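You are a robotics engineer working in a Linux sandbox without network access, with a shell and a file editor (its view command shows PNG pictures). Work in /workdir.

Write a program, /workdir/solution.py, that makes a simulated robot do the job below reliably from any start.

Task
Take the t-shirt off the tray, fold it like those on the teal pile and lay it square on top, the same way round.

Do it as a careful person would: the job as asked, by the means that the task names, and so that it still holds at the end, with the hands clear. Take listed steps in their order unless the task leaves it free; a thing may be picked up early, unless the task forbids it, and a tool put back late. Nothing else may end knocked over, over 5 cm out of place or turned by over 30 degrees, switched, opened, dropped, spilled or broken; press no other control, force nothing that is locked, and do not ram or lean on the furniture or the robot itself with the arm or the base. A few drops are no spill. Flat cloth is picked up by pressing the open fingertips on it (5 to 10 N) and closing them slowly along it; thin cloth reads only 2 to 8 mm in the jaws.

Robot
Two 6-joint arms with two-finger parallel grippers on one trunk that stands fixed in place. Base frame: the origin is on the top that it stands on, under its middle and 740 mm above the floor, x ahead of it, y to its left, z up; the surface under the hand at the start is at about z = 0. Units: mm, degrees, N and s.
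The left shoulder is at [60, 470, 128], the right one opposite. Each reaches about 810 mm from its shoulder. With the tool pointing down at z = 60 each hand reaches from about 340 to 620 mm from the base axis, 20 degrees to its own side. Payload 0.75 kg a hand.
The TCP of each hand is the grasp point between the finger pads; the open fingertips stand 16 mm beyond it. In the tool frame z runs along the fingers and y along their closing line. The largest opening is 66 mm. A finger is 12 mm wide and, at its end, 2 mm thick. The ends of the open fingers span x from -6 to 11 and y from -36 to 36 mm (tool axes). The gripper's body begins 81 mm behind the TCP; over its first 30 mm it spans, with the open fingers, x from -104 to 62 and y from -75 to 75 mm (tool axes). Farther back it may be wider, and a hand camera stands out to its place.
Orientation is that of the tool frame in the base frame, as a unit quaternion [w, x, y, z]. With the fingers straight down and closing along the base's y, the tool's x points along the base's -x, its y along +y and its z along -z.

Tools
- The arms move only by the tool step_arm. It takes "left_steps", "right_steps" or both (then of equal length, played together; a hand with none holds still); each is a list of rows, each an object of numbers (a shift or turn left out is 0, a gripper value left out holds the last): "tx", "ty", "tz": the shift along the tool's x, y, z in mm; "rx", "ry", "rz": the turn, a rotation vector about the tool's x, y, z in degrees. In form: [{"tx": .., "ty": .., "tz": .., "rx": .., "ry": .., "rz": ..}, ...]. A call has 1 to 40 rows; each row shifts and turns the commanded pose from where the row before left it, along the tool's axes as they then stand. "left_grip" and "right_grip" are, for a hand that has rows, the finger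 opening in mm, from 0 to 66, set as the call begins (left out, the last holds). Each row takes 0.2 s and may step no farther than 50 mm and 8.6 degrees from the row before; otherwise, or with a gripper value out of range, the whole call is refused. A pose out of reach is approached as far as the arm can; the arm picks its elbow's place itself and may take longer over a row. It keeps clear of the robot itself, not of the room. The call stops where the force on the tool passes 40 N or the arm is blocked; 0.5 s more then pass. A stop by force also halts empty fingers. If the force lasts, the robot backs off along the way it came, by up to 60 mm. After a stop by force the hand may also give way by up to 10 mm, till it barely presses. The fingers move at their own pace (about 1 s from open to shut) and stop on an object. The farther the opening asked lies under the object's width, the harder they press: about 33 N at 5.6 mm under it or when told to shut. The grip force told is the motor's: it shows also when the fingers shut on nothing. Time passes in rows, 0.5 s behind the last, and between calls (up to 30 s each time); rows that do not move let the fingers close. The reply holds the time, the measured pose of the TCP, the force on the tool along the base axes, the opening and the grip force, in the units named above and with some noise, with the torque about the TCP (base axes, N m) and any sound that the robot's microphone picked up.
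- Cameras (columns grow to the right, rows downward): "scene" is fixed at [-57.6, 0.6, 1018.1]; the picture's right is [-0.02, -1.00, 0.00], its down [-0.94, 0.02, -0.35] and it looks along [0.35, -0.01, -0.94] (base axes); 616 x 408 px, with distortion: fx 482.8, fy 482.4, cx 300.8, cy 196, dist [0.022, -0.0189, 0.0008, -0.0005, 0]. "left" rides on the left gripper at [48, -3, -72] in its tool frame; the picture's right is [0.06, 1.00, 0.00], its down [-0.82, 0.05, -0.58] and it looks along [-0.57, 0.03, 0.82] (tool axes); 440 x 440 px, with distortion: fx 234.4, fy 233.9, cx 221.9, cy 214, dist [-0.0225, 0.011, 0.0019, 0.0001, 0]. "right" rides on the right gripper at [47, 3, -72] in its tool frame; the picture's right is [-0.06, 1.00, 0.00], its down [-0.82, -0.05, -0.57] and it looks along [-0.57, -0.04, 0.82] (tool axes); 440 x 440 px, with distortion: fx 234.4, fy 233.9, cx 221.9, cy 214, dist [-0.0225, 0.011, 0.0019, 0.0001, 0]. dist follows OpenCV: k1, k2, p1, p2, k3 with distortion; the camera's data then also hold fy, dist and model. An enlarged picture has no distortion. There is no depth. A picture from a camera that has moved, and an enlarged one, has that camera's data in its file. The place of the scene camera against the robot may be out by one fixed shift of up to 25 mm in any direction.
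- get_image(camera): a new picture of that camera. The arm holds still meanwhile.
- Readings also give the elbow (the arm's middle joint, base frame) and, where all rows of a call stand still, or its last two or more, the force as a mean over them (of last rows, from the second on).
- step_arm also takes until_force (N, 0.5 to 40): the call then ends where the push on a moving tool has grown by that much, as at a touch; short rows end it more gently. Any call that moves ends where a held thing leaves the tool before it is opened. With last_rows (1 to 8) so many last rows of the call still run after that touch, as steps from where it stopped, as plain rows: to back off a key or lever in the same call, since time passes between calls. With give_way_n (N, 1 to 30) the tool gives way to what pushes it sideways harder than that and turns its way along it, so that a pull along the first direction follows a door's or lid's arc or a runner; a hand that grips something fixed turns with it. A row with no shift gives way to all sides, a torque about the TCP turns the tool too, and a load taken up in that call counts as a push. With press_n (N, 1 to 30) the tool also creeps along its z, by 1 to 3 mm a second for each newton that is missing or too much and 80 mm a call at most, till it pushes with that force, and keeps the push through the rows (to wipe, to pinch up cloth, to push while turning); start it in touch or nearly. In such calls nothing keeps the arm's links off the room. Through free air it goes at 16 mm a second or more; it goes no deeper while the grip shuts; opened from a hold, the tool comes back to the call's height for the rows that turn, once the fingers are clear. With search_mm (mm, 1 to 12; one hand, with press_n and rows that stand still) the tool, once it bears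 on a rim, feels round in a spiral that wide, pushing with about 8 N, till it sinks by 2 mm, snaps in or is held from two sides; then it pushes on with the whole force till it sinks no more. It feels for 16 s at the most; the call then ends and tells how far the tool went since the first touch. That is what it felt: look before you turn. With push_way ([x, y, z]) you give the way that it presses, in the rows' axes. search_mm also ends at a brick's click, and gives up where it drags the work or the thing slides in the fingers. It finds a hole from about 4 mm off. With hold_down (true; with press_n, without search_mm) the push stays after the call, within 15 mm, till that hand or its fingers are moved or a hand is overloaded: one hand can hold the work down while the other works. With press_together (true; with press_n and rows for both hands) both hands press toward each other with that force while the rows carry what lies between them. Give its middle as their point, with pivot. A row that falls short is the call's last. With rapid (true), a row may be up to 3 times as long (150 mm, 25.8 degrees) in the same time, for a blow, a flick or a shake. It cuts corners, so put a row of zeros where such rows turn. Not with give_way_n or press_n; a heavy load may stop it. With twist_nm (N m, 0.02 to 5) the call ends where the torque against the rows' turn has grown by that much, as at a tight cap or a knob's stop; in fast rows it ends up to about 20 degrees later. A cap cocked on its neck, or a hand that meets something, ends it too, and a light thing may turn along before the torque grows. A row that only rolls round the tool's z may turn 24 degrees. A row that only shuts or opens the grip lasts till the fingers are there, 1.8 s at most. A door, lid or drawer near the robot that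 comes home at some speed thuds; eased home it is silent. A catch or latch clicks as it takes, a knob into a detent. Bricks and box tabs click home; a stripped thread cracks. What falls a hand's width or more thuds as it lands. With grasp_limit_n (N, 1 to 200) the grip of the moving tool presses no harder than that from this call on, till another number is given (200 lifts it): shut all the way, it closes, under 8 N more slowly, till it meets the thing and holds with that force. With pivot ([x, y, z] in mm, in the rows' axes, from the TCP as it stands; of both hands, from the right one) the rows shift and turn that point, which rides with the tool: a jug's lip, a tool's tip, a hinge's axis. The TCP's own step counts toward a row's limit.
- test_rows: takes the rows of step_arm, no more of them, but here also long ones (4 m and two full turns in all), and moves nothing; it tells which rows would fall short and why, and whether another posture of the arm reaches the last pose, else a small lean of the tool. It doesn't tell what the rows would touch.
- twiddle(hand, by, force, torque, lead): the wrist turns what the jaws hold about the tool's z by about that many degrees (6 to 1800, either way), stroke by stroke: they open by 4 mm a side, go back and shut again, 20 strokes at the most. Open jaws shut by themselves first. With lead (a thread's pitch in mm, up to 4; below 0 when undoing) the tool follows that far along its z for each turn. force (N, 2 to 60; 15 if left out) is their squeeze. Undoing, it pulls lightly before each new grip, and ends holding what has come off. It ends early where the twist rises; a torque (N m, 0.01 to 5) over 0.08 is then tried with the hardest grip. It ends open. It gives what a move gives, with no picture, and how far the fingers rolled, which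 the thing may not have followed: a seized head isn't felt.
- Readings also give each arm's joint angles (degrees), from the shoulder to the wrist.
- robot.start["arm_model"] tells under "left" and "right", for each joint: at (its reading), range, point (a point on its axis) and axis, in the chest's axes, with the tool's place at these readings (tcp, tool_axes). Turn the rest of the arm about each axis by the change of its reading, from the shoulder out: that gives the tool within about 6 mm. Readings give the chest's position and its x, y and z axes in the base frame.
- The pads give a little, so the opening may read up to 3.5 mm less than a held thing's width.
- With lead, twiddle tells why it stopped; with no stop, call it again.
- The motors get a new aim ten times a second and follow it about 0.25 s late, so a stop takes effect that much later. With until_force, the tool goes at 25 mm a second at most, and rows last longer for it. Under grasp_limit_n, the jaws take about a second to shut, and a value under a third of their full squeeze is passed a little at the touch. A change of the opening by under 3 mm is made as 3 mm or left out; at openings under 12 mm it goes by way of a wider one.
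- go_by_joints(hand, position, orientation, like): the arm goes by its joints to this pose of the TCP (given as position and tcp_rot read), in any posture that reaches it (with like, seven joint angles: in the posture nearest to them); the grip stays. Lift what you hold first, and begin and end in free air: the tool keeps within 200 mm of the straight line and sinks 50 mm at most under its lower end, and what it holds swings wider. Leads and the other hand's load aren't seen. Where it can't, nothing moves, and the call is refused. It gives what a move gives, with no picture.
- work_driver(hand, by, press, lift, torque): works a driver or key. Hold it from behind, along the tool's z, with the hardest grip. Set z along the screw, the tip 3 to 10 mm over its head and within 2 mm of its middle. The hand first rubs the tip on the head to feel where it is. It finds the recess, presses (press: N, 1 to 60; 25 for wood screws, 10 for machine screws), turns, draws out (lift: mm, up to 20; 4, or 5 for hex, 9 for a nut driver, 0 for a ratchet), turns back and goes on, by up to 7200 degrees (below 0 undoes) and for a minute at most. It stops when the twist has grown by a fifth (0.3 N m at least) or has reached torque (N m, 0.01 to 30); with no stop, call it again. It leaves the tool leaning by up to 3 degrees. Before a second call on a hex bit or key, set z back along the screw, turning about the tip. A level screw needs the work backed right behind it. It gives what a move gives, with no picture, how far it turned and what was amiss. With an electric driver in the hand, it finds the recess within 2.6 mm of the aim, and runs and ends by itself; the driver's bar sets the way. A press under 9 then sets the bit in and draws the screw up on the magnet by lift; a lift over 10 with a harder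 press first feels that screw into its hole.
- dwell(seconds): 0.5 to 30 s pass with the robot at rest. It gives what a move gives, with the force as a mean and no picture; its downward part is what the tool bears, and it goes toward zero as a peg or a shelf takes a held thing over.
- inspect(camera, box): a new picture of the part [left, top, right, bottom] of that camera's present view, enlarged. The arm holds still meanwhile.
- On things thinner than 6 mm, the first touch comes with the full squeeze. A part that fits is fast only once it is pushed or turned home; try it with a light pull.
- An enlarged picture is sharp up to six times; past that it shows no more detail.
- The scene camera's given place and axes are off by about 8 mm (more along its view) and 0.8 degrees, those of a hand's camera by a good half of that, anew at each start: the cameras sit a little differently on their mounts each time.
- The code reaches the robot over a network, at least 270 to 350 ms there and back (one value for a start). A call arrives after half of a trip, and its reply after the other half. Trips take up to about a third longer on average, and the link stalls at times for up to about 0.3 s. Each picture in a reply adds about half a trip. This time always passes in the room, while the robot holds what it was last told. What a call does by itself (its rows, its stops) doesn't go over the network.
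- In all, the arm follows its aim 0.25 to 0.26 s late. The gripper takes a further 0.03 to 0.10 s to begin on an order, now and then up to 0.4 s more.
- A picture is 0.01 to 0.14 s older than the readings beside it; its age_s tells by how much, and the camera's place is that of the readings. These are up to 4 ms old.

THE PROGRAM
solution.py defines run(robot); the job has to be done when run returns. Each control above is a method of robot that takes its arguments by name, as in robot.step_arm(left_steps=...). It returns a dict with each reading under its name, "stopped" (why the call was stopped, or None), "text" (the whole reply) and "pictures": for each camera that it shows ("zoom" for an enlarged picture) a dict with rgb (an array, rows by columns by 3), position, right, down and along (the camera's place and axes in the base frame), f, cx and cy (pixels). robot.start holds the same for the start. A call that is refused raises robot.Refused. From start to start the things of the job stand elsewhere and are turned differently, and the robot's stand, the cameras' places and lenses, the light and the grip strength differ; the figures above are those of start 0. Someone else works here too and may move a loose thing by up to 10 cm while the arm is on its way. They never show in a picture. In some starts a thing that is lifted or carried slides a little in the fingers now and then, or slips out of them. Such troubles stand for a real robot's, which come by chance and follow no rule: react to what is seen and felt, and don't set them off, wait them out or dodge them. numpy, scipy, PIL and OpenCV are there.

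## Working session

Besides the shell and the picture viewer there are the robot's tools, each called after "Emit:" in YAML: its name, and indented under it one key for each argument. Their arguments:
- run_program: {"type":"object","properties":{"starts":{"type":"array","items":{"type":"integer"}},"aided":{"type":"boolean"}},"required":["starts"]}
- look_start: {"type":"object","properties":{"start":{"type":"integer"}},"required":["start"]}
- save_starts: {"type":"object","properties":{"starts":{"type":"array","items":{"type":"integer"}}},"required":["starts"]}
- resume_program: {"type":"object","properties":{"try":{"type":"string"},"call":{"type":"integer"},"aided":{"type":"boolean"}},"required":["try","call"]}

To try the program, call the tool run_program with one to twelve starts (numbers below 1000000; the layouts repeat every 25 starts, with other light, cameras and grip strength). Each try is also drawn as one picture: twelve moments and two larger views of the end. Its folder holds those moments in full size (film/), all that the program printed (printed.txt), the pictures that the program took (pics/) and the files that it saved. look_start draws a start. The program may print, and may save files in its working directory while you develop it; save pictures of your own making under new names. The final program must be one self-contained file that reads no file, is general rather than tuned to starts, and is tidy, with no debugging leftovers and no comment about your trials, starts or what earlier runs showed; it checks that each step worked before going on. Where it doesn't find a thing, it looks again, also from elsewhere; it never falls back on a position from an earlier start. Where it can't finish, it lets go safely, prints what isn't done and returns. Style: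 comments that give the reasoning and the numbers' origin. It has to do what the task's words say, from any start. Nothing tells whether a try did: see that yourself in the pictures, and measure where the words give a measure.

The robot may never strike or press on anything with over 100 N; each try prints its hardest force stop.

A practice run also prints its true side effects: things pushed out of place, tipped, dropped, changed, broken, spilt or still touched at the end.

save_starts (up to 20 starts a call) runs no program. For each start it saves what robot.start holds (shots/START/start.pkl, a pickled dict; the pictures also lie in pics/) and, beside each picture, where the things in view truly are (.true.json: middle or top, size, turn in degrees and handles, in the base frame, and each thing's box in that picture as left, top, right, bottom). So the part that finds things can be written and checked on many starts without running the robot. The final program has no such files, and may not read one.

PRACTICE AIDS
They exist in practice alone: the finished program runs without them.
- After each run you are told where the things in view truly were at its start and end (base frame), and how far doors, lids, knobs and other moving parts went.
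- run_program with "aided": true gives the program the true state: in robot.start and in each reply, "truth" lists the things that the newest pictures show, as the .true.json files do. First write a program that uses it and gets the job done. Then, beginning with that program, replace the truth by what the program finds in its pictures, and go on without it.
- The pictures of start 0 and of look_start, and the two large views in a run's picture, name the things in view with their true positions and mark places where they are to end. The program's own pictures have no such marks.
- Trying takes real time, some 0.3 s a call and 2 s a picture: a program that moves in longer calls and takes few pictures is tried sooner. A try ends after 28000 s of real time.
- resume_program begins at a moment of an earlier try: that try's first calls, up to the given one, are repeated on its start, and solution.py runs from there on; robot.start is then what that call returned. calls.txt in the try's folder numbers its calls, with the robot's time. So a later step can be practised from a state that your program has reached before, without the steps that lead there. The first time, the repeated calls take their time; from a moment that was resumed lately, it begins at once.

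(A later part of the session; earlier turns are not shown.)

```bash
cd /workdir; ls -R runs/004_start0 | head -60; cat runs/004_start0/calls.txt; grep -v -E "^(right_|chest|left_torque|left_elbow|left_finger)" runs/004_start0/printed.txt | cut -c1-400 | head -90
```

```text
runs/004_start0:
calls.txt
film
film.png
pics
printed.txt
solution.py

runs/004_start0/film:
00_0s.png
01_0s.png
02_5s.png
03_5s.png
04_5s.png
05_11s.png
06_11s.png
07_22s.png
08_22s.png
09_22s.png
10_22s.png
11_22s.png

runs/004_start0/pics:
000_left.json
000_left.png
000_right.json
000_right.png
000_scene.json
000_scene.png
001_zoom.json
001_zoom.png
002_zoom.json
002_zoom.png
003_zoom.json
003_zoom.png
006_left.json
006_left.png
008_zoom.json
008_zoom.png
1 0.2 s inspect
2 0.6 s inspect
3 1.2 s inspect
4 3.0 s step_arm
5 4.8 s step_arm
6 5.1 s get_image
7 5.6 s inspect
8 7.7 s step_arm
9 9.3 s step_arm
10 10.9 s step_arm
11 11.2 s test_rows
12 22.1 s dwell
/workdir/runs/004_start0 ['.link', 'solution.py', 'printed.txt', 'pics'] True
0.626997709274292 3.16 times; it has an f, cx and cy of its own
{'position': array([-5.7600e+01,  6.0000e-01,  1.0181e+03]), 'right': array([-0.0231, -0.9997,  0.    ]), 'down': array([-0.9353,  0.0216, -0.3533]), 'along': array([ 0.3532, -0.0082, -0.9355]), 'f': 1524.7, 'cx': 42.3, 'cy': 145.2, 'age_s': 0.099, 'rgb': (411, 616, 3)}
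1.1024699211120605
1.718496561050415
{'position': array([-5.7600e+01,  6.0000e-01,  1.0181e+03]), 'right': array([-0.0231, -0.9997,  0.    ]), 'down': array([-0.9353,  0.0216, -0.3533]), 'along': array([ 0.3532, -0.0082, -0.9355]), 'f': 485.5, 'cx': 300.4, 'cy': 197.5, 'age_s': 0.089, 'rgb': (411, 616, 3)}
2.50709867477417 clock: 3.0
left_position: [318.1, 568.4, 277.6]
left_tcp_rot: [-0.011, 0.002, 1.0, -0.006]
left_contact_force: [0.5, -0.1, -5.2]
left_joint angles: [-21.0, -14.1, 0.0, 95.7, 0.1, 99.9, -21.2]
left joints allow a turn about the tool's z of: [150.0, -190.0]
3.3978803157806396 clock: 4.8
left_position: [315.0, 568.9, 285.0]
left_tcp_rot: [-0.258, 0.001, 0.966, -0.004]
left_contact_force: [-7.3, -1.8, -5.4]
left_joint angles: [-15.8, 2.1, 0.0, 81.7, -9.1, 125.0, -19.2]
left joints allow a turn about the tool's z of: [150.0, -190.0]
4.157819032669067 taken
5.805650949478149 clock: 7.7
left_position: [318.2, 570.2, 283.8]
left_tcp_rot: [-0.011, -0.001, 1.0, -0.002]
left_contact_force: [6.9, 2.1, 5.4]
left_joint angles: [-21.0, -13.9, 0.0, 94.3, -0.3, 100.9, -21.0]
left joints allow a turn about the tool's z of: [150.0, -190.0]
6.493093729019165 clock: 9.3
left_position: [395.5, 471.1, 209.7]
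left_tcp_rot: [0.001, -0.001, 1.0, 0.002]
left_contact_force: [1.1, 0.2, 4.1]
left_joint angles: [-0.1, -4.5, 0.0, 98.8, -0.2, 85.6, 0.0]
left joints allow a turn about the tool's z of: [170.0, -170.0]
7.10806679725647 clock: 10.9
left_position: [395.6, 470.0, 208.4]
left_tcp_rot: [0.0, 0.0, 1.0, 0.002]
left_contact_force: [0.8, 0.8, 3.2]
left_mean force: [0.97, 0.48, 3.94]
left_joint angles: [0.1, -4.4, 0.0, 98.9, -0.2, 85.5, 0.1]
left joints allow a turn about the tool's z of: [170.0, -170.0]
7.623095989227295 {'stopped': None, 'text': 'left hand would fall short: row 1 (row 1: the arm is stretched; short by 181.0 mm and 0.0 degrees; no clear posture reaches the last pose from here)', 'left hand would fall short': 'row 1 (row 1: the arm is stretched; short by 181.0 mm and 0.0 degrees; no clear posture reaches the last pose from here)', 'truth': [{'name': 'teal t-shirt', 'centre': [270.
11.542665243148804 clock: 22.1
left_position: [395.2, 469.6, 206.2]
left_tcp_rot: [-0.002, 0.001, 1.0, 0.002]
left_contact_force: [-0.8, 0.8, 1.0]
left_mean force: [-0.58, 0.43, 1.97]
left_joint angles: [0.2, -4.2, 0.0, 99.1, -0.2, 85.4, 0.1]
```

View /workdir/runs/004_start0/film.png

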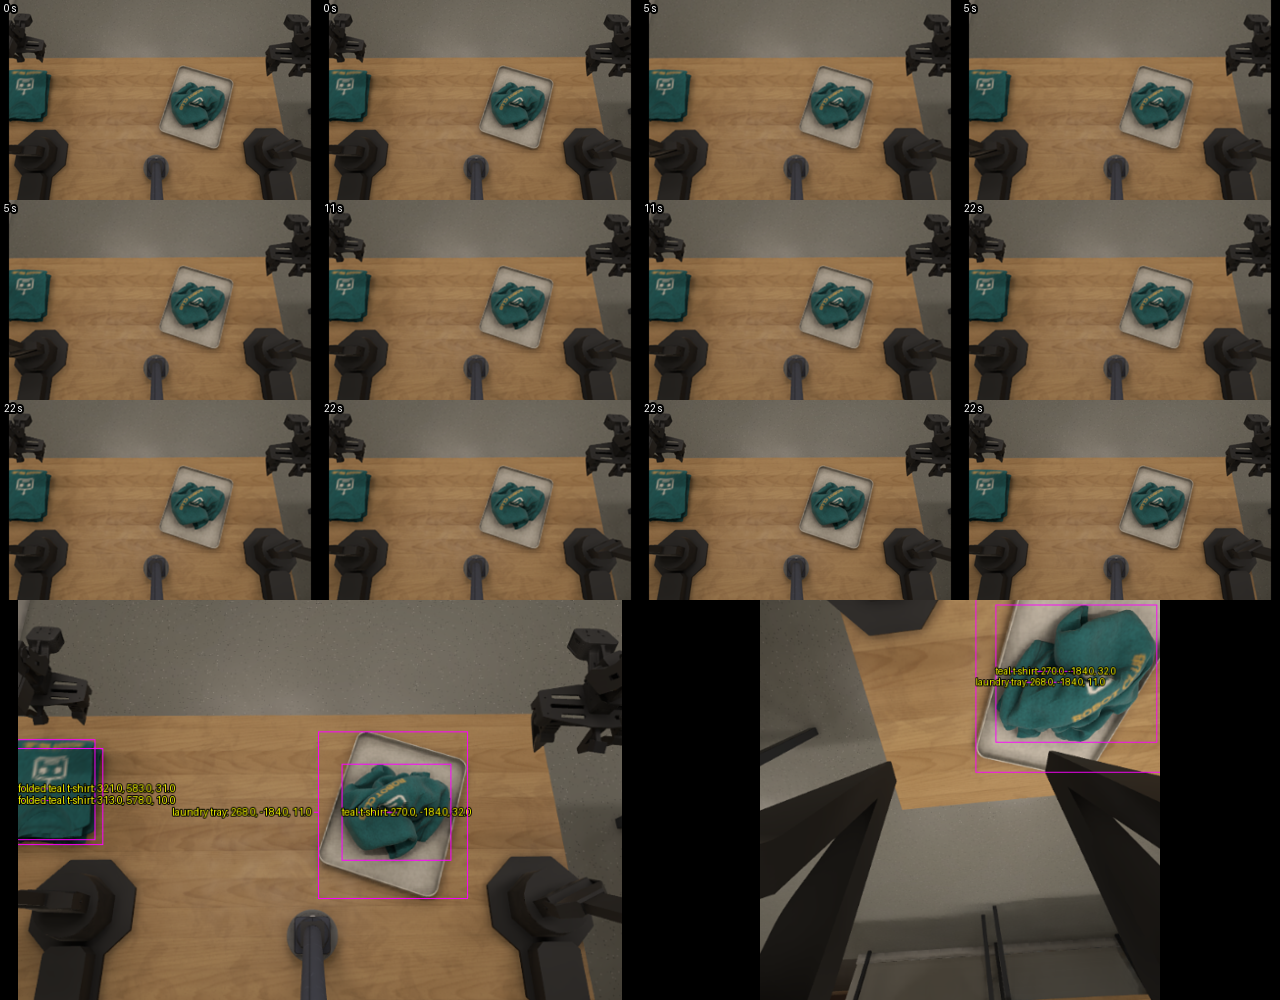

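```bash
cd /workdir/runs/004_start0/pics; python3 -c "
import cv2,numpy as np
a=[cv2.imread(f) for f in ['001_zoom.png','002_zoom.png','006_left.png','008_zoom.png']]
print([x.shape for x in a])
a=[cv2.resize(x,(int(x.shape[1]*600/x.shape[0]),600)) for x in a]
top=np.hstack(a[:2]);b=np.hstack(a[2:]);b=np.pad(b,((0,0),(0,top.shape[1]-b.shape[1]),(0,0)))
cv2.imwrite('/workdir/v.png',cv2.convertScaleAbs(np.vstack([top,b]),alpha=1.5))"
```

```text
[(411, 616, 3), (411, 616, 3), (440, 440, 3), (440, 440, 3)]
```

View /workdir/v.png

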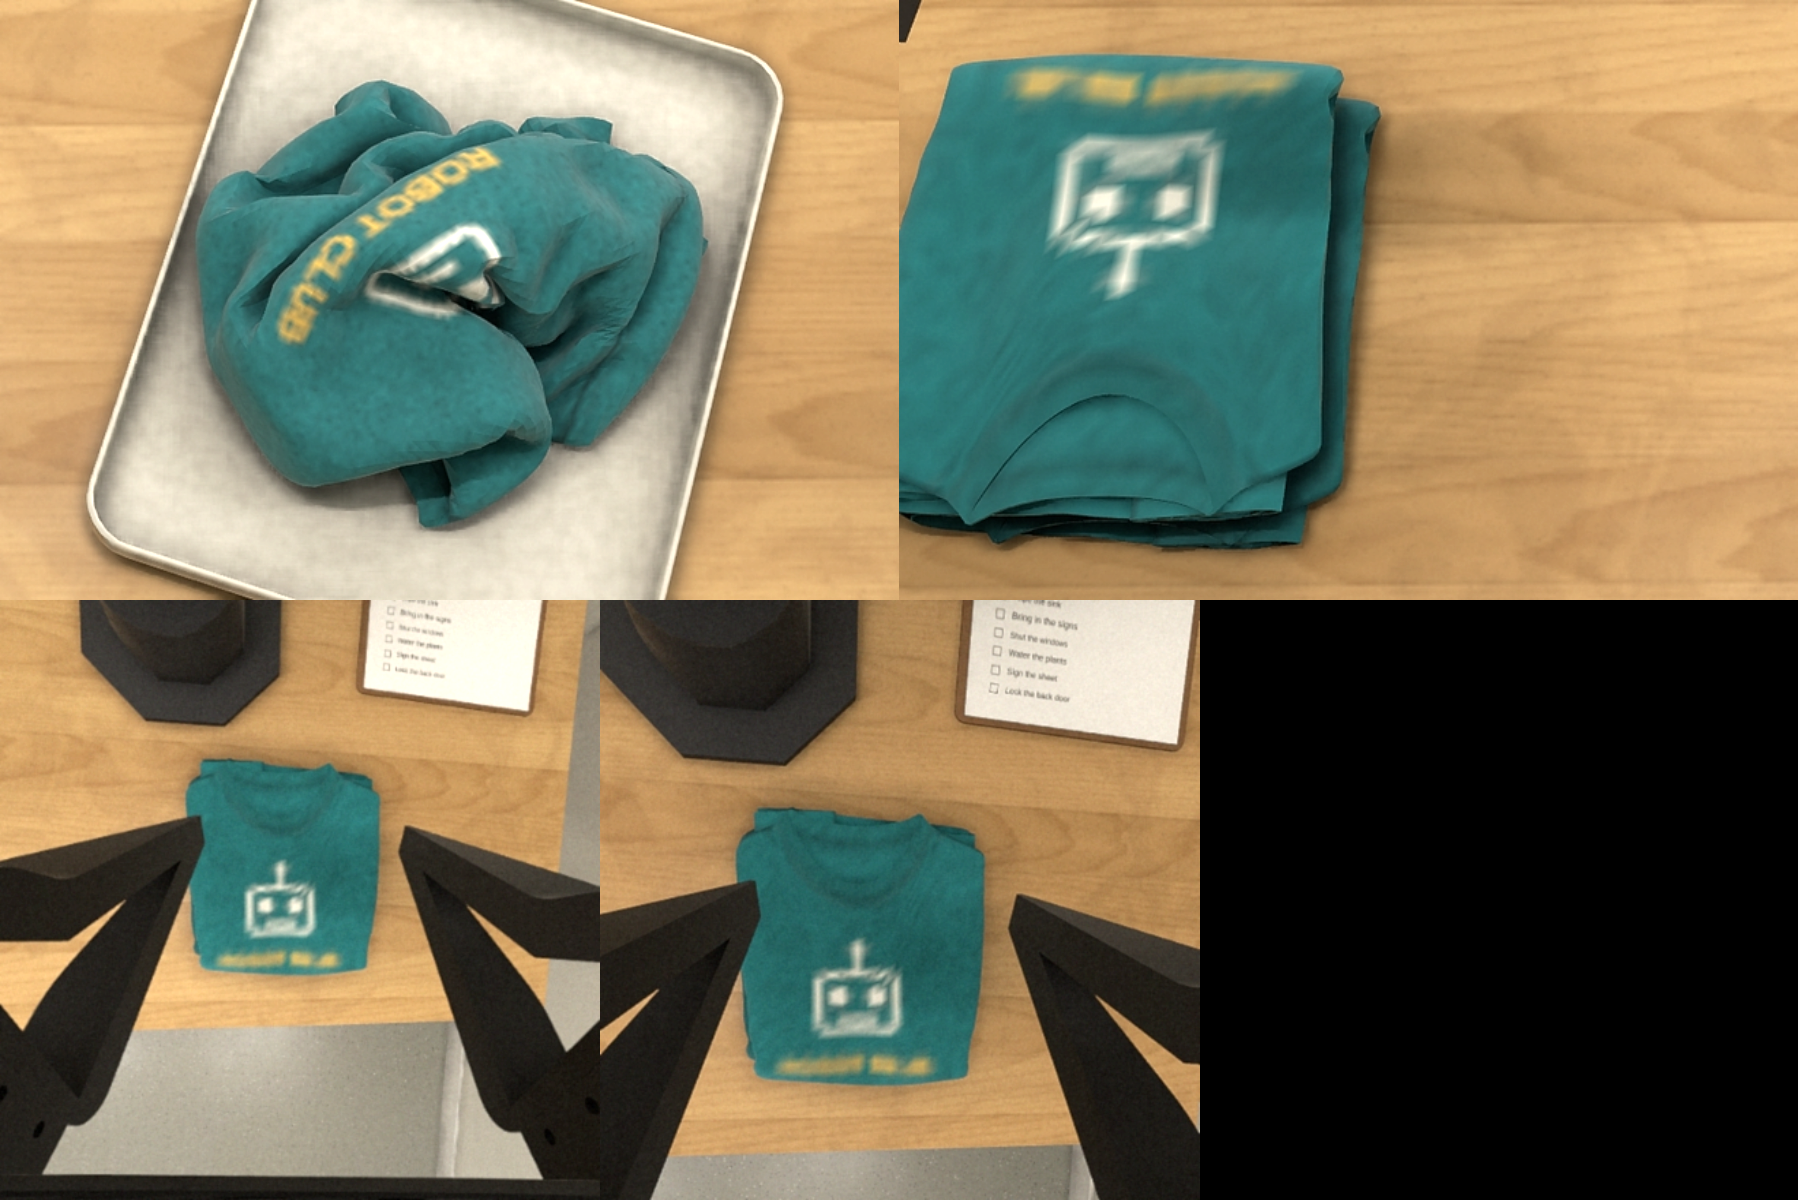

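```bash
mkdir -p /workdir/dev; cd /workdir; python3 -c "import torch" ; python3 -c "import numba"; python3 -c "import mujoco"; python3 -c "import sklearn"; python3 -c "import matplotlib"; which gcc g++ cc clang rustc; free -g; pip list 2>/dev/null
cat > dev/core.py <<'E'
import numpy as np, cv2, time, pickle, os
from scipy.spatial.transform import Rotation as Rot
HANDS=('left','right')
SIDE={'left':1,'right':-1}
SH={'left':np.array([60.,470,128]),'right':np.array([60.,-470,128])}
def Rq(q): return Rot.from_quat([q[1],q[2],q[3],q[0]]).as_matrix()
def unit(v):
    v=np.asarray(v,float); return v/max(np.linalg.norm(v),1e-9)
def tool(yaw,tilt=0,roll=0):
    """yaw: heading of the tool's front (-x); tilt: fingers lean toward the heading"""
    return (Rot.from_euler('z',yaw,degrees=True)*Rot.from_euler('y',-tilt,degrees=True)).as_matrix()@np.diag([-1.,1,-1])@Rot.from_euler('z',roll,degrees=True).as_matrix()
def bearing(h,p): return np.degrees(np.arctan2(p[1]-SH[h][1],p[0]-SH[h][0]))
def ik(h,p,R):
    """stretch (mm), shoulder, elbow, forearm roll, wrist pitch, wrist roll"""
    w=np.asarray(p,float)-200*R[:,2]-SH[h]
    d=np.linalg.norm(w); r=np.hypot(w[0],w[1]); e=np.array([w[0]/r,w[1]/r,0]); up=np.array([0,0,1.])
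    dd=min(d,605.9)
    a=np.arctan2(w[2],r)+np.arccos(np.clip((306**2+dd**2-300**2)/(2*306*dd),-1,1))
    el=306*(np.cos(a)*e+np.sin(a)*up); f=unit(w-el)
    n=np.cross(up,e); dn=np.cross(n,f)
    z=R[:,2]; j6=np.degrees(np.arccos(np.clip(f@z,-1,1)))
    j5=np.degrees(np.arctan2(z@n,z@dn))
    ax=unit(np.cross(f,z))
    j7=np.degrees(np.arctan2(np.cross(ax,R[:,1])@z,ax@R[:,1]))
    return dict(d=d,j1=np.degrees(np.arctan2(w[1],w[0])),j2=90-np.degrees(a)-11.3,j5=j5,j6=j6,j7=j7,elbow=el+SH[h])
class Bot:
    def __init__(s,robot,state=None):
        s.robot=robot; s.last=robot.start; s.n=0; s.t0=time.time()
        s.cmd={h:(np.array(s.last[h+'_position'],float),Rq(s.last[h+'_tcp_rot'])) for h in HANDS}
        s.truth=robot.start.get('truth')
        if state: s.cmd,s.n=pickle.load(open(state,'rb'))
    def call(s,name,**k):
        r=getattr(s.robot,name)(**k); s.n+=1
        if 'left_position' in r: s.last=r
        if r.get('truth'): s.truth=r['truth']
        return r
    def ck(s,name=''):
        pickle.dump((s.cmd,s.n),open(f'st{s.n}.pkl','wb')); print(f'CK {name} call {s.n} clock {s.last["clock"]} real {time.time()-s.t0:.0f}')
    def pos(s,h): return np.array(s.last[h+'_position'],float)
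    def rot(s,h): return Rq(s.last[h+'_tcp_rot'])
    def shirt(s): return [t for t in s.truth if t['name']=='teal t-shirt'][0]
    def rep(s,h,tag=''):
        l=s.last; print(tag,h,'t',l['clock'],'cmd',s.cmd[h][0].round(1),'pos',l[h+'_position'],'F',l[h+'_contact_force'],'gap',l[h+'_finger_gap'],l[h+'_finger_force'],'stop',l['stopped'],f'real {time.time()-s.t0:.0f}')
    def play(s,paths,grips=None,**opt):
        """paths: hand -> list of (p,R), one per row"""
        n=max(len(v) for v in paths.values())
        for i in range(0,n,40):
            k={}; new={}
            for h,path in paths.items():
                p,R=s.cmd[h]; rows=[]
                for j in range(i,min(n,i+40)):
                    q,Q=path[min(j,len(path)-1)]
                    t=R.T@(q-p); r=Rot.from_matrix(R.T@Q).as_rotvec(degrees=True)
                    rows.append(dict(zip(('tx','ty','tz','rx','ry','rz'),map(float,[*t,*r])))); p,R=np.array(q,float),Q
                k[h+'_steps']=rows; new[h]=(p,R)
                if grips and h in grips: k[h+'_grip']=grips[h]
            r=s.call('step_arm',**k,**opt); s.cmd.update(new)
            if r['stopped'] or 'press_n' in opt:
                if r['stopped']: print('STOP',r['stopped'])
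                for h in paths: s.cmd[h]=(s.pos(h),s.cmd[h][1] if not r['stopped'] or 'until_force' in opt else s.rot(h))
                if r['stopped']: return r
        return r
    def legs(s,ways,step=45,turn=8):
        """ways: list of dict hand->(p,R or None), optional 'step' """
        cur=dict(s.cmd); hs=[h for h in HANDS if any(h in w for w in ways)]; paths={h:[] for h in hs}
        for w in ways:
            n=w.get('rows',1); tg={}
            for h in hs:
                p,R=cur[h]; q,Q=w.get(h,cur[h]); q=np.array(q,float); Q=R if Q is None else Q
                rv=Rot.from_matrix(R.T@Q).as_rotvec(); tg[h]=(q,Q,rv)
                n=max(n,int(np.ceil(np.linalg.norm(q-p)/w.get('step',step)-1e-6)),int(np.ceil(np.degrees(np.linalg.norm(rv))/w.get('turn',turn)-1e-6)))
            for h in hs:
                p,R=cur[h]; q,Q,rv=tg[h]
                paths[h]+=[(p+(q-p)*k/n,R@Rot.from_rotvec(rv*k/n).as_matrix()) for k in range(1,n+1)]
                cur[h]=(q,Q)
        return paths
    def go(s,*ways,step=45,turn=8,grips=None,**opt): return s.play(s.legs(ways,step,turn),grips,**opt)
    def grip(s,grips,rows=1,**opt): return s.play({h:[s.cmd[h]]*rows for h in grips},grips,**opt)
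    def pic(s,cam='scene'): return s.call('get_image',camera=cam)['pictures'][cam]
    def zoom(s,box,cam='scene'): return s.call('inspect',camera=cam,box=[int(v) for v in box])['pictures']['zoom']
def project(c,P):
    P=np.asarray(P,float)-c['position']; x=P@c['right']/(P@c['along']); y=P@c['down']/(P@c['along'])
    if 'dist' in c:
        k1,k2,p1,p2,k3=c['dist']; r2=x*x+y*y; g=1+k1*r2+k2*r2*r2+k3*r2**3
        x,y=x*g+2*p1*x*y+p2*(r2+2*x*x),y*g+p1*(r2+2*y*y)+2*p2*x*y
    return np.stack([c['f']*x+c['cx'],c.get('fy',c['f'])*y+c['cy']],-1)
def ortho(c,z=0,x=(-100,600),y=(-560,760),res=1.5):
    X,Y=np.meshgrid(np.arange(x[1],x[0],-res),np.arange(y[1],y[0],-res),indexing='ij')
    uv=project(c,np.stack([X,Y,np.full_like(X,z)],-1)).astype(np.float32)
    return cv2.remap(c['rgb'],uv[...,0],uv[...,1],cv2.INTER_LINEAR)
def grid(im,x=(-100,600),y=(-560,760),res=1.5):
    im=im.copy()
    for a in range(-200,900,100):
        for b in range(-600,900,100):
            u,v=int((y[1]-b)/res),int((x[1]-a)/res)
            cv2.drawMarker(im,(u,v),(255,255,255),cv2.MARKER_CROSS,6)
        cv2.putText(im,str(a),(2,int((x[1]-a)/res)),0,.4,(255,255,0))
    for b in range(-600,900,100): cv2.putText(im,str(b),(int((y[1]-b)/res)-12,12),0,.4,(255,255,0))
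    return im
E
python3 - <<'E'
import sys; sys.path.insert(0,'/workdir/dev')
from core import *
d=pickle.load(open('/workdir/shots/0/start.pkl','rb'))
for h in HANDS: print(ik(h,d[h+'_position'],Rq(d[h+'_tcp_rot'])), d[h+'_joint angles'])
print(ik('left',[315.0, 568.9, 285.0],Rq([-0.258, 0.001, 0.966, -0.004])), [-15.8, 2.1, 0.0, 81.7, -9.1, 125.0, -19.2])
ims=[]
for s in (16,19,22,25):
    d=pickle.load(open(f'/workdir/shots/{s}/start.pkl','rb'))
    k=dict(x=(-350,600),y=(-650,950),res=1.8)
    ims.append(grid(ortho(d['pictures']['scene'],**k),**k))
cv2.imwrite('/workdir/v.png',np.vstack([np.hstack(ims[:2]),np.hstack(ims[2:])])[:,:,::-1])
E
```

```text
               total        used        free      shared  buff/cache   available
Mem:               3           0           3           0           0           3
Swap:              0           0           0
{'d': np.float64(436.4920390222445), 'j1': np.float64(-0.13560931719529748), 'j2': np.float64(-3.9315942691467036), 'j5': np.float64(0.11360536114108168), 'j6': np.float64(85.35526505368198), 'j7': np.float64(-0.14537519686309522), 'elbow': array([ 99.24400627, 469.90711597, 431.47306197])} [0.1, -3.9, 0.0, 99.1, -0.1, 85.4, 0.0]
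{'d': np.float64(488.7041996891691), 'j1': np.float64(25.63698298658317), 'j2': np.float64(-20.620470130311833), 'j5': np.float64(-0.00437319468416494), 'j6': np.float64(117.07216222366691), 'j7': np.float64(25.74959291890098), 'elbow': array([  15.32022503, -491.44243229,  429.96016261])} [25.6, -20.5, 0.0, 83.7, 0.0, 117.2, 25.7]
{'d': np.float64(495.00772437001416), 'j1': np.float64(15.79512645707727), 'j2': np.float64(2.0032048310916757), 'j5': np.float64(9.040224587842703), 'j6': np.float64(124.95948217765257), 'j7': np.float64(19.20246754720679), 'elbow': array([127.75320498, 489.16600014, 425.78879706])} [-15.8, 2.1, 0.0, 81.7, -9.1, 125.0, -19.2]Traceback (most recent call last):
  File "<string>", line 1, in <module>
    import torch
ModuleNotFoundError: No module named 'torch'
Traceback (most recent call last):
  File "<string>", line 1, in <module>
    import numba
ModuleNotFoundError: No module named 'numba'
Traceback (most recent call last):
  File "<string>", line 1, in <module>
    import sklearn
ModuleNotFoundError: No module named 'sklearn'
Traceback (most recent call last):
  File "<string>", line 1, in <module>
    import matplotlib
ModuleNotFoundError: No module named 'matplotlib'
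which: no gcc in (/usr/local/sbin:/usr/local/bin:/usr/sbin:/usr/bin:/sbin:/bin)
which: no g++ in (/usr/local/sbin:/usr/local/bin:/usr/sbin:/usr/bin:/sbin:/bin)
which: no cc in (/usr/local/sbin:/usr/local/bin:/usr/sbin:/usr/bin:/sbin:/bin)
which: no clang in (/usr/local/sbin:/usr/local/bin:/usr/sbin:/usr/bin:/sbin:/bin)
which: no rustc in (/usr/local/sbin:/usr/local/bin:/usr/sbin:/usr/bin:/sbin:/bin)
```

View /workdir/v.png

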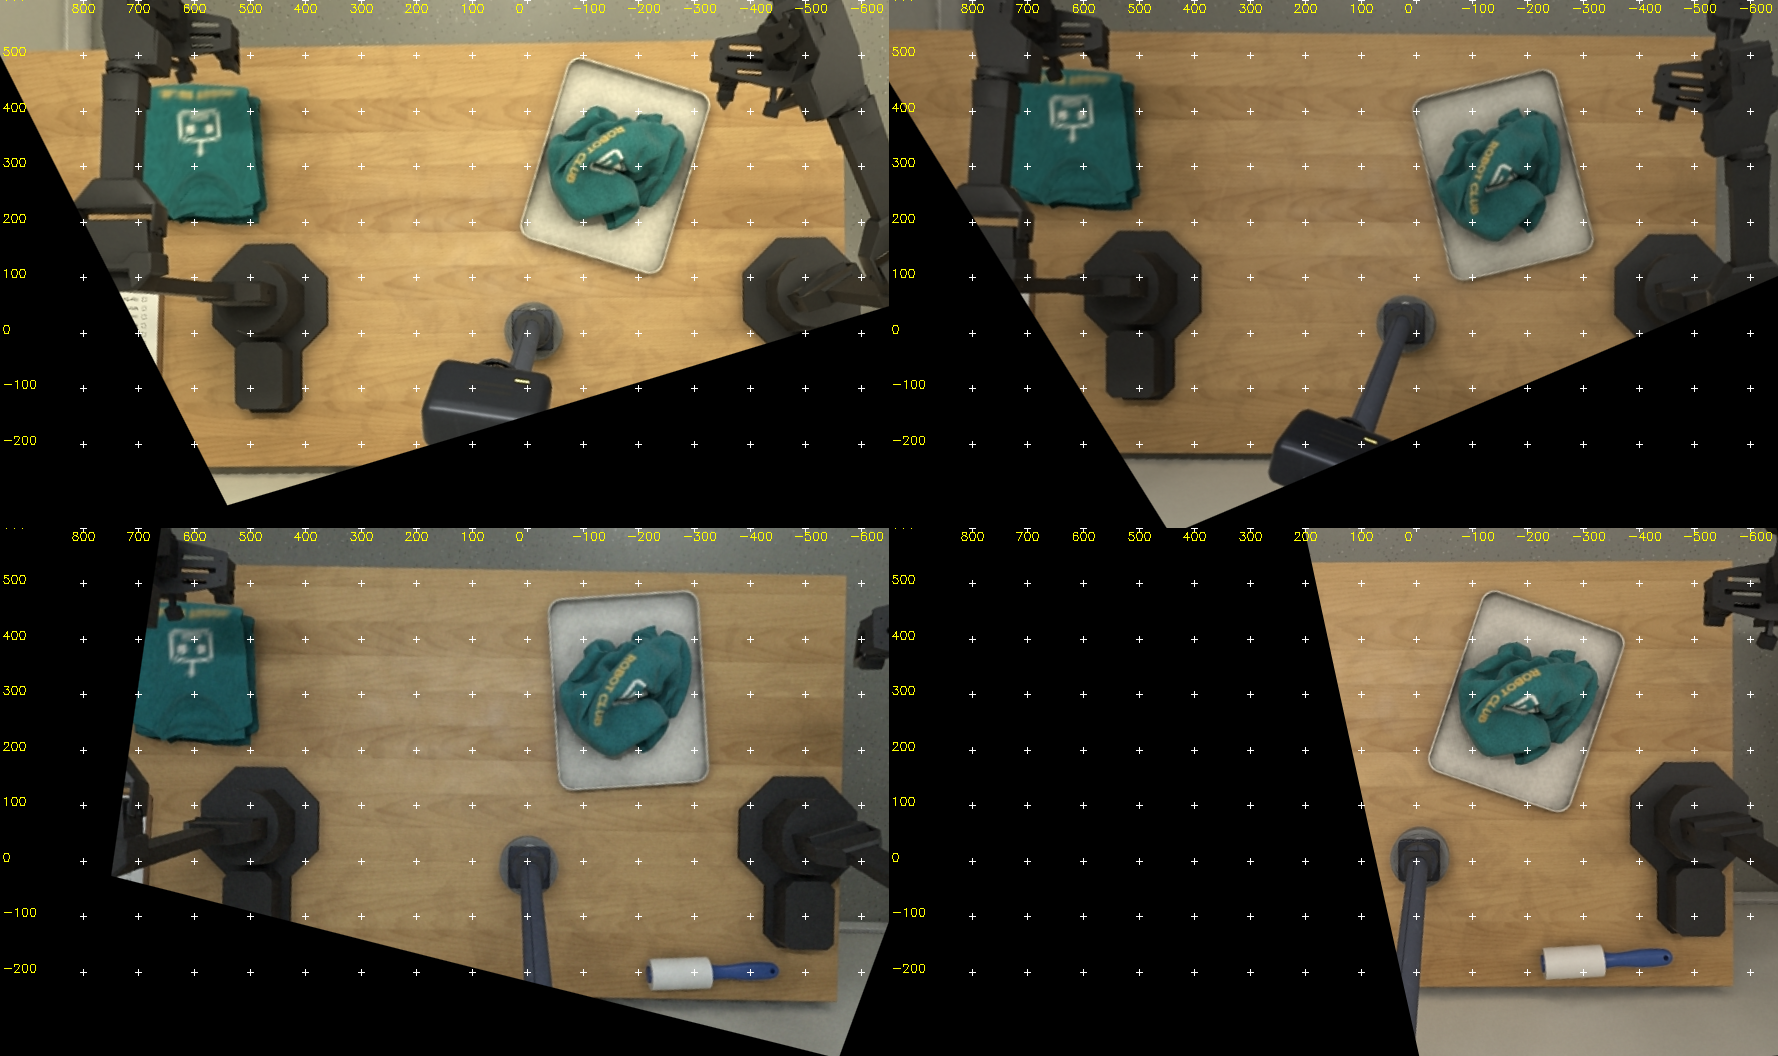

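```bash
cd /workdir; cat > solution.py <<'E'
import sys; sys.path.insert(0,'/workdir/dev')
from core import *
def run(robot):
    b=Bot(robot)
    h='right'; p=np.array([300,-170,150.])
    R=tool(bearing(h,p))
    b.go({h:(p,R)}); b.rep(h)
    b.pic('right')
    b.go({h:(p+[0,0,-85],R)},step=15); b.rep(h)
    b.pic('right')
    b.go({h:(p+[0,0,-110],R)},step=10); b.rep(h)
    b.pic('right')
    b.grip({h:0},rows=6); b.rep(h)
    b.pic('right'); b.ck()
    b.go({h:(p+[0,0,50],R)}); b.rep(h); b.pic()
    q=np.array([330,-50,480.])
    b.go({h:(q,tool(bearing(h,q),60))}); b.rep(h); b.pic(); b.pic('right'); print(b.shirt())
    b.go({'left':([330,350,250],tool(-90,90))}); b.rep('left'); b.pic('left'); b.pic()
    b.call('dwell',seconds=3); b.rep(h); print(b.shirt()); b.ck()
E
```

```text
(no output)
```

Emit:
run_program:
  starts: [0]
  aided: true

```text
start 0: the program ran to its end; ended at 26 s after 17 calls; force stops 0; side effects: club shirt is still touched; picture: runs/005_start0/film.png
truly, at the start (base frame, mm): teal t-shirt middle [270.0, -184.0, 32.0], its own corners (two of the hem, then the upper outer ends) [[349.0, -265.0, 6.0], [291.0, -127.0, 5.0], [286.0, -146.0, 24.0], [277.0, -273.0, 5.0]], the middle of its top edge [213.0, -143.0, 9.0], 21% lying open; folded teal t-shirt middle [321.0, 583.0, 31.0], turned 91.0 degrees; folded teal t-shirt middle [313.0, 578.0, 10.0], turned 89.0 degrees; laundry tray middle [268.0, -184.0, 11.0], turned 71.0 degrees
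truly, at the end (base frame, mm): teal t-shirt middle [329.0, -39.0, 319.0], its own corners (two of the hem, then the upper outer ends) [[351.0, -90.0, 223.0], [382.0, 23.0, 165.0], [310.0, 16.0, 166.0], [380.0, -82.0, 249.0]], the middle of its top edge [307.0, -29.0, 279.0], 12% lying open; folded teal t-shirt middle [321.0, 583.0, 31.0], turned 91.0 degrees; folded teal t-shirt middle [313.0, 578.0, 10.0], turned 89.0 degrees
 right t 2.1 cmd [ 300. -170.  150.] pos [298.6, -174.8, 150.0] F [-4.9, -6.4, -1.9] gap 66.1 0.1 stop None real 1
 right t 4.7 cmd [ 300. -170.   65.] pos [301.2, -169.3, 69.4] F [1.2, 1.5, 4.2] gap 66.1 0.0 stop None real 6
 right t 6.7 cmd [ 300. -170.   40.] pos [301.9, -167.8, 44.9] F [1.9, 2.2, 5.3] gap 66.1 0.0 stop None real 19
 right t 11.0 cmd [ 300. -170.   40.] pos [301.7, -169.1, 42.7] F [0.0, 0.3, 2.8] gap 4.9 33.0 stop None real 47
CK  call 8 clock 11.0 real 50
 right t 13.2 cmd [ 300. -170.  200.] pos [299.2, -171.6, 185.6] F [-0.4, -0.2, -5.7] gap 4.9 32.8 stop None real 61
 right t 16.0 cmd [330. -50. 480.] pos [328.9, -52.6, 474.9] F [-4.6, -7.1, -10.2] gap 4.9 32.8 stop None real 79
{'name': 'teal t-shirt', 'centre': [330.0, -38.0, 317.0], 'corners': [[409.0, -49.0, 204.0], [365.0, 54.0, 252.0], [239.0, -48.0, 261.0], [287.0, -126.0, 291.0]], 'top_z': 476.0, 'own_corners': [[351.0, -87.0, 221.0], [388.0, 31.0, 165.0], [312.0, 20.0, 165.0], [380.0, -80.0, 247.0]], 'lies_open': 0.12, 'neck': [307.0, -28.0, 278.0]}
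 left t 21.2 cmd [330. 350. 250.] pos [327.5, 351.5, 250.2] F [-1.4, -0.8, 0.7] gap 66.1 0.1 stop None real 104
 right t 26.1 cmd [330. -50. 480.] pos [329.0, -51.3, 477.9] F [-1.8, -4.7, -4.6] gap 4.9 33.3 stop None real 123
{'name': 'teal t-shirt', 'centre': [329.0, -39.0, 319.0], 'corners': [[409.0, -54.0, 206.0], [363.0, 50.0, 252.0], [238.0, -49.0, 263.0], [287.0, -127.0, 294.0]], 'top_z': 478.0, 'own_corners': [[351.0, -90.0, 223.0], [382.0, 23.0, 165.0], [310.0, 16.0, 166.0], [380.0, -82.0, 249.0]], 'lies_open': 0.12, 'neck': [307.0, -29.0, 279.0]}
CK  call 17 clock 26.1 real 123
```

```bash
cd /workdir; cat > dev/sheet.py <<'E'
import sys,glob,cv2,numpy as np,os
run=glob.glob(f'/workdir/runs/{sys.argv[1]}*')[0]
pat=sys.argv[2] if len(sys.argv)>2 else '*'
H=int(sys.argv[3]) if len(sys.argv)>3 else 400
fs=sorted(set(f for p in pat.split(',') for f in glob.glob(f'{run}/{p}.png' if '/' in p else f'{run}/pics/{p}.png')))
fs=[f for f in fs if not os.path.basename(f).startswith('000')]
rows=[];cur=[];w=0
for f in fs:
    im=cv2.imread(f); im=cv2.resize(im,(int(im.shape[1]*H/im.shape[0]),H),interpolation=cv2.INTER_AREA)
    im=cv2.convertScaleAbs(im,alpha=1.3)
    cv2.putText(im,os.path.basename(f)[:-4],(4,16),0,.55,(0,255,255),2)
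    if w+im.shape[1]>1850: rows.append(cur);cur=[];w=0
    cur.append(im);w+=im.shape[1]
rows.append(cur); rows=[np.hstack(r) for r in rows]; W=max(r.shape[1] for r in rows)
cv2.imwrite('/workdir/v.png',np.vstack([np.pad(r,((0,0),(0,W-r.shape[1]),(0,0))) for r in rows]))
E
python3 dev/sheet.py 005 '*' 350
```

```text
(no output)
```

View /workdir/v.png

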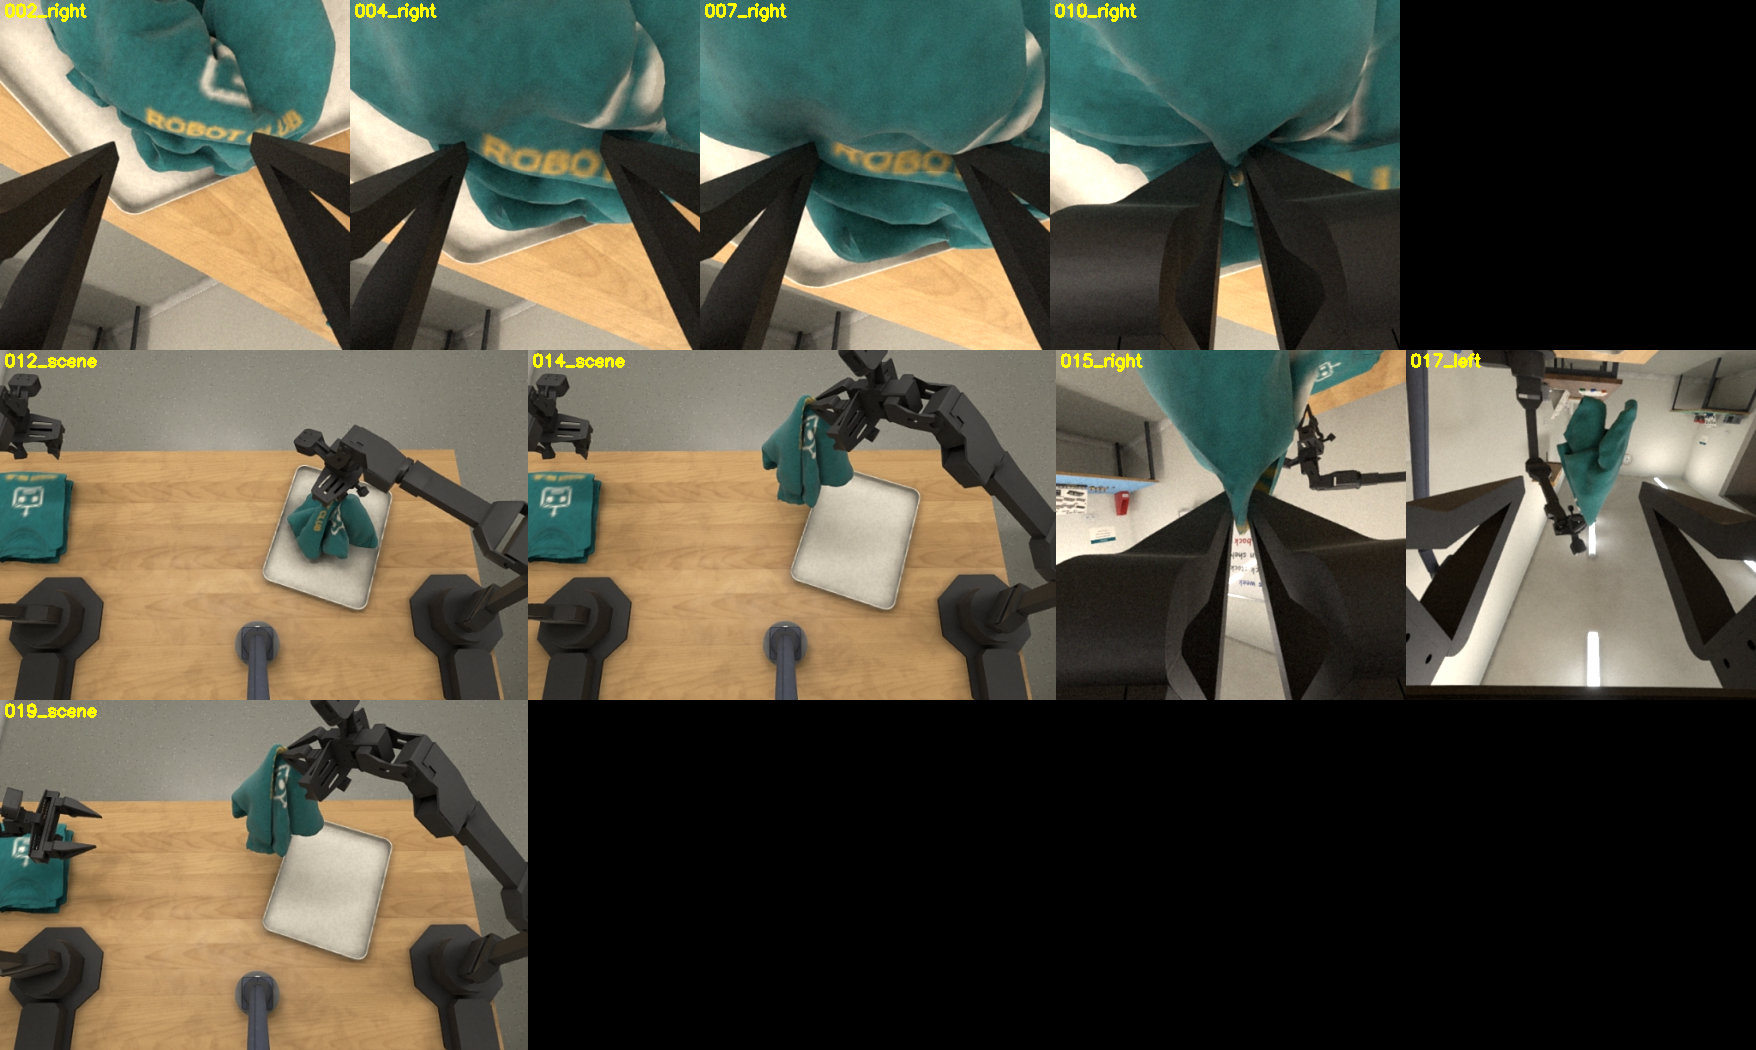

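Emit:
save_starts:
  starts: [27,28,29,30,31,32,33,34,35,36,37,38,39,40,41,42,43,44,45,46]

```text
shots/27: start.pkl, pics/000_scene.true.json, pics/000_right.true.json, pics/000_left.true.json
shots/28: start.pkl, pics/000_scene.true.json, pics/000_right.true.json, pics/000_left.true.json
shots/29: start.pkl, pics/000_scene.true.json, pics/000_right.true.json, pics/000_left.true.json
shots/30: start.pkl, pics/000_scene.true.json, pics/000_right.true.json, pics/000_left.true.json
shots/31: start.pkl, pics/000_scene.true.json, pics/000_right.true.json, pics/000_left.true.json
shots/32: start.pkl, pics/000_scene.true.json, pics/000_right.true.json, pics/000_left.true.json
shots/33: start.pkl, pics/000_scene.true.json, pics/000_right.true.json, pics/000_left.true.json
shots/34: start.pkl, pics/000_scene.true.json, pics/000_right.true.json, pics/000_left.true.json
shots/35: start.pkl, pics/000_scene.true.json, pics/000_right.true.json, pics/000_left.true.json
shots/36: start.pkl, pics/000_scene.true.json, pics/000_right.true.json, pics/000_left.true.json
shots/37: start.pkl, pics/000_scene.true.json, pics/000_right.true.json, pics/000_left.true.json
shots/38: start.pkl, pics/000_scene.true.json, pics/000_right.true.json, pics/000_left.true.json
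shots/39: start.pkl, pics/000_scene.true.json, pics/000_right.true.json, pics/000_left.true.json
shots/40: start.pkl, pics/000_scene.true.json, pics/000_right.true.json, pics/000_left.true.json
shots/41: start.pkl, pics/000_scene.true.json, pics/000_right.true.json, pics/000_left.true.json
shots/42: start.pkl, pics/000_scene.true.json, pics/000_right.true.json, pics/000_left.true.json
shots/43: start.pkl, pics/000_scene.true.json, pics/000_right.true.json, pics/000_left.true.json
shots/44: start.pkl, pics/000_scene.true.json, pics/000_right.true.json, pics/000_left.true.json
shots/45: start.pkl, pics/000_scene.true.json, pics/000_right.true.json, pics/000_left.true.json
shots/46: start.pkl, pics/000_scene.true.json, pics/000_right.true.json, pics/000_left.true.json
```

Emit:
save_starts:
  starts: [47,48,49,51,52,53,54,55,56,57,58,59,60,61,62,63,64,65,66,67]

```text
shots/47: start.pkl, pics/000_scene.true.json, pics/000_right.true.json, pics/000_left.true.json
shots/48: start.pkl, pics/000_scene.true.json, pics/000_right.true.json, pics/000_left.true.json
shots/49: start.pkl, pics/000_scene.true.json, pics/000_right.true.json, pics/000_left.true.json
shots/51: start.pkl, pics/000_scene.true.json, pics/000_right.true.json, pics/000_left.true.json
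shots/52: start.pkl, pics/000_scene.true.json, pics/000_right.true.json, pics/000_left.true.json
shots/53: start.pkl, pics/000_scene.true.json, pics/000_right.true.json, pics/000_left.true.json
shots/54: start.pkl, pics/000_scene.true.json, pics/000_right.true.json, pics/000_left.true.json
shots/55: start.pkl, pics/000_scene.true.json, pics/000_right.true.json, pics/000_left.true.json
shots/56: start.pkl, pics/000_scene.true.json, pics/000_right.true.json, pics/000_left.true.json
shots/57: start.pkl, pics/000_scene.true.json, pics/000_right.true.json, pics/000_left.true.json
shots/58: start.pkl, pics/000_scene.true.json, pics/000_right.true.json, pics/000_left.true.json
shots/59: start.pkl, pics/000_scene.true.json, pics/000_right.true.json, pics/000_left.true.json
shots/60: start.pkl, pics/000_scene.true.json, pics/000_right.true.json, pics/000_left.true.json
shots/61: start.pkl, pics/000_scene.true.json, pics/000_right.true.json, pics/000_left.true.json
shots/62: start.pkl, pics/000_scene.true.json, pics/000_right.true.json, pics/000_left.true.json
shots/63: start.pkl, pics/000_scene.true.json, pics/000_right.true.json, pics/000_left.true.json
shots/64: start.pkl, pics/000_scene.true.json, pics/000_right.true.json, pics/000_left.true.json
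shots/65: start.pkl, pics/000_scene.true.json, pics/000_right.true.json, pics/000_left.true.json
shots/66: start.pkl, pics/000_scene.true.json, pics/000_right.true.json, pics/000_left.true.json
shots/67: start.pkl, pics/000_scene.true.json, pics/000_right.true.json, pics/000_left.true.json
```

Emit:
save_starts:
  starts: [68,69,70,71,72,73,74,75,76,77,78,79,80,81,82,83,84,85,86,87]

```text
shots/68: start.pkl, pics/000_scene.true.json, pics/000_right.true.json, pics/000_left.true.json
shots/69: start.pkl, pics/000_scene.true.json, pics/000_right.true.json, pics/000_left.true.json
shots/70: start.pkl, pics/000_scene.true.json, pics/000_right.true.json, pics/000_left.true.json
shots/71: start.pkl, pics/000_scene.true.json, pics/000_right.true.json, pics/000_left.true.json
shots/72: start.pkl, pics/000_scene.true.json, pics/000_right.true.json, pics/000_left.true.json
shots/73: start.pkl, pics/000_scene.true.json, pics/000_right.true.json, pics/000_left.true.json
shots/74: start.pkl, pics/000_scene.true.json, pics/000_right.true.json, pics/000_left.true.json
shots/75: start.pkl, pics/000_scene.true.json, pics/000_right.true.json, pics/000_left.true.json
shots/76: start.pkl, pics/000_scene.true.json, pics/000_right.true.json, pics/000_left.true.json
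shots/77: start.pkl, pics/000_scene.true.json, pics/000_right.true.json, pics/000_left.true.json
shots/78: start.pkl, pics/000_scene.true.json, pics/000_right.true.json, pics/000_left.true.json
shots/79: start.pkl, pics/000_scene.true.json, pics/000_right.true.json, pics/000_left.true.json
shots/80: start.pkl, pics/000_scene.true.json, pics/000_right.true.json, pics/000_left.true.json
shots/81: start.pkl, pics/000_scene.true.json, pics/000_right.true.json, pics/000_left.true.json
shots/82: start.pkl, pics/000_scene.true.json, pics/000_right.true.json, pics/000_left.true.json
shots/83: start.pkl, pics/000_scene.true.json, pics/000_right.true.json, pics/000_left.true.json
shots/84: start.pkl, pics/000_scene.true.json, pics/000_right.true.json, pics/000_left.true.json
shots/85: start.pkl, pics/000_scene.true.json, pics/000_right.true.json, pics/000_left.true.json
shots/86: start.pkl, pics/000_scene.true.json, pics/000_right.true.json, pics/000_left.true.json
shots/87: start.pkl, pics/000_scene.true.json, pics/000_right.true.json, pics/000_left.true.json
```

```bash
cd /workdir; python3 - <<'E'
import sys; sys.path.insert(0,'/workdir/dev')
from core import *
ims=[]
for s in range(24,88):
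    d=pickle.load(open(f'/workdir/shots/{s}/start.pkl','rb'))
    k=dict(x=(-250,650),y=(-650,850),res=6.6)
    im=ortho(d['pictures']['scene'],**k); cv2.putText(im,str(s),(100,14),0,.45,(255,255,0)); ims.append(im)
cv2.imwrite('/workdir/v.png',np.vstack([np.hstack(ims[i:i+8]) for i in range(0,64,8)])[:,:,::-1])
E
```

```text
(no output)
```

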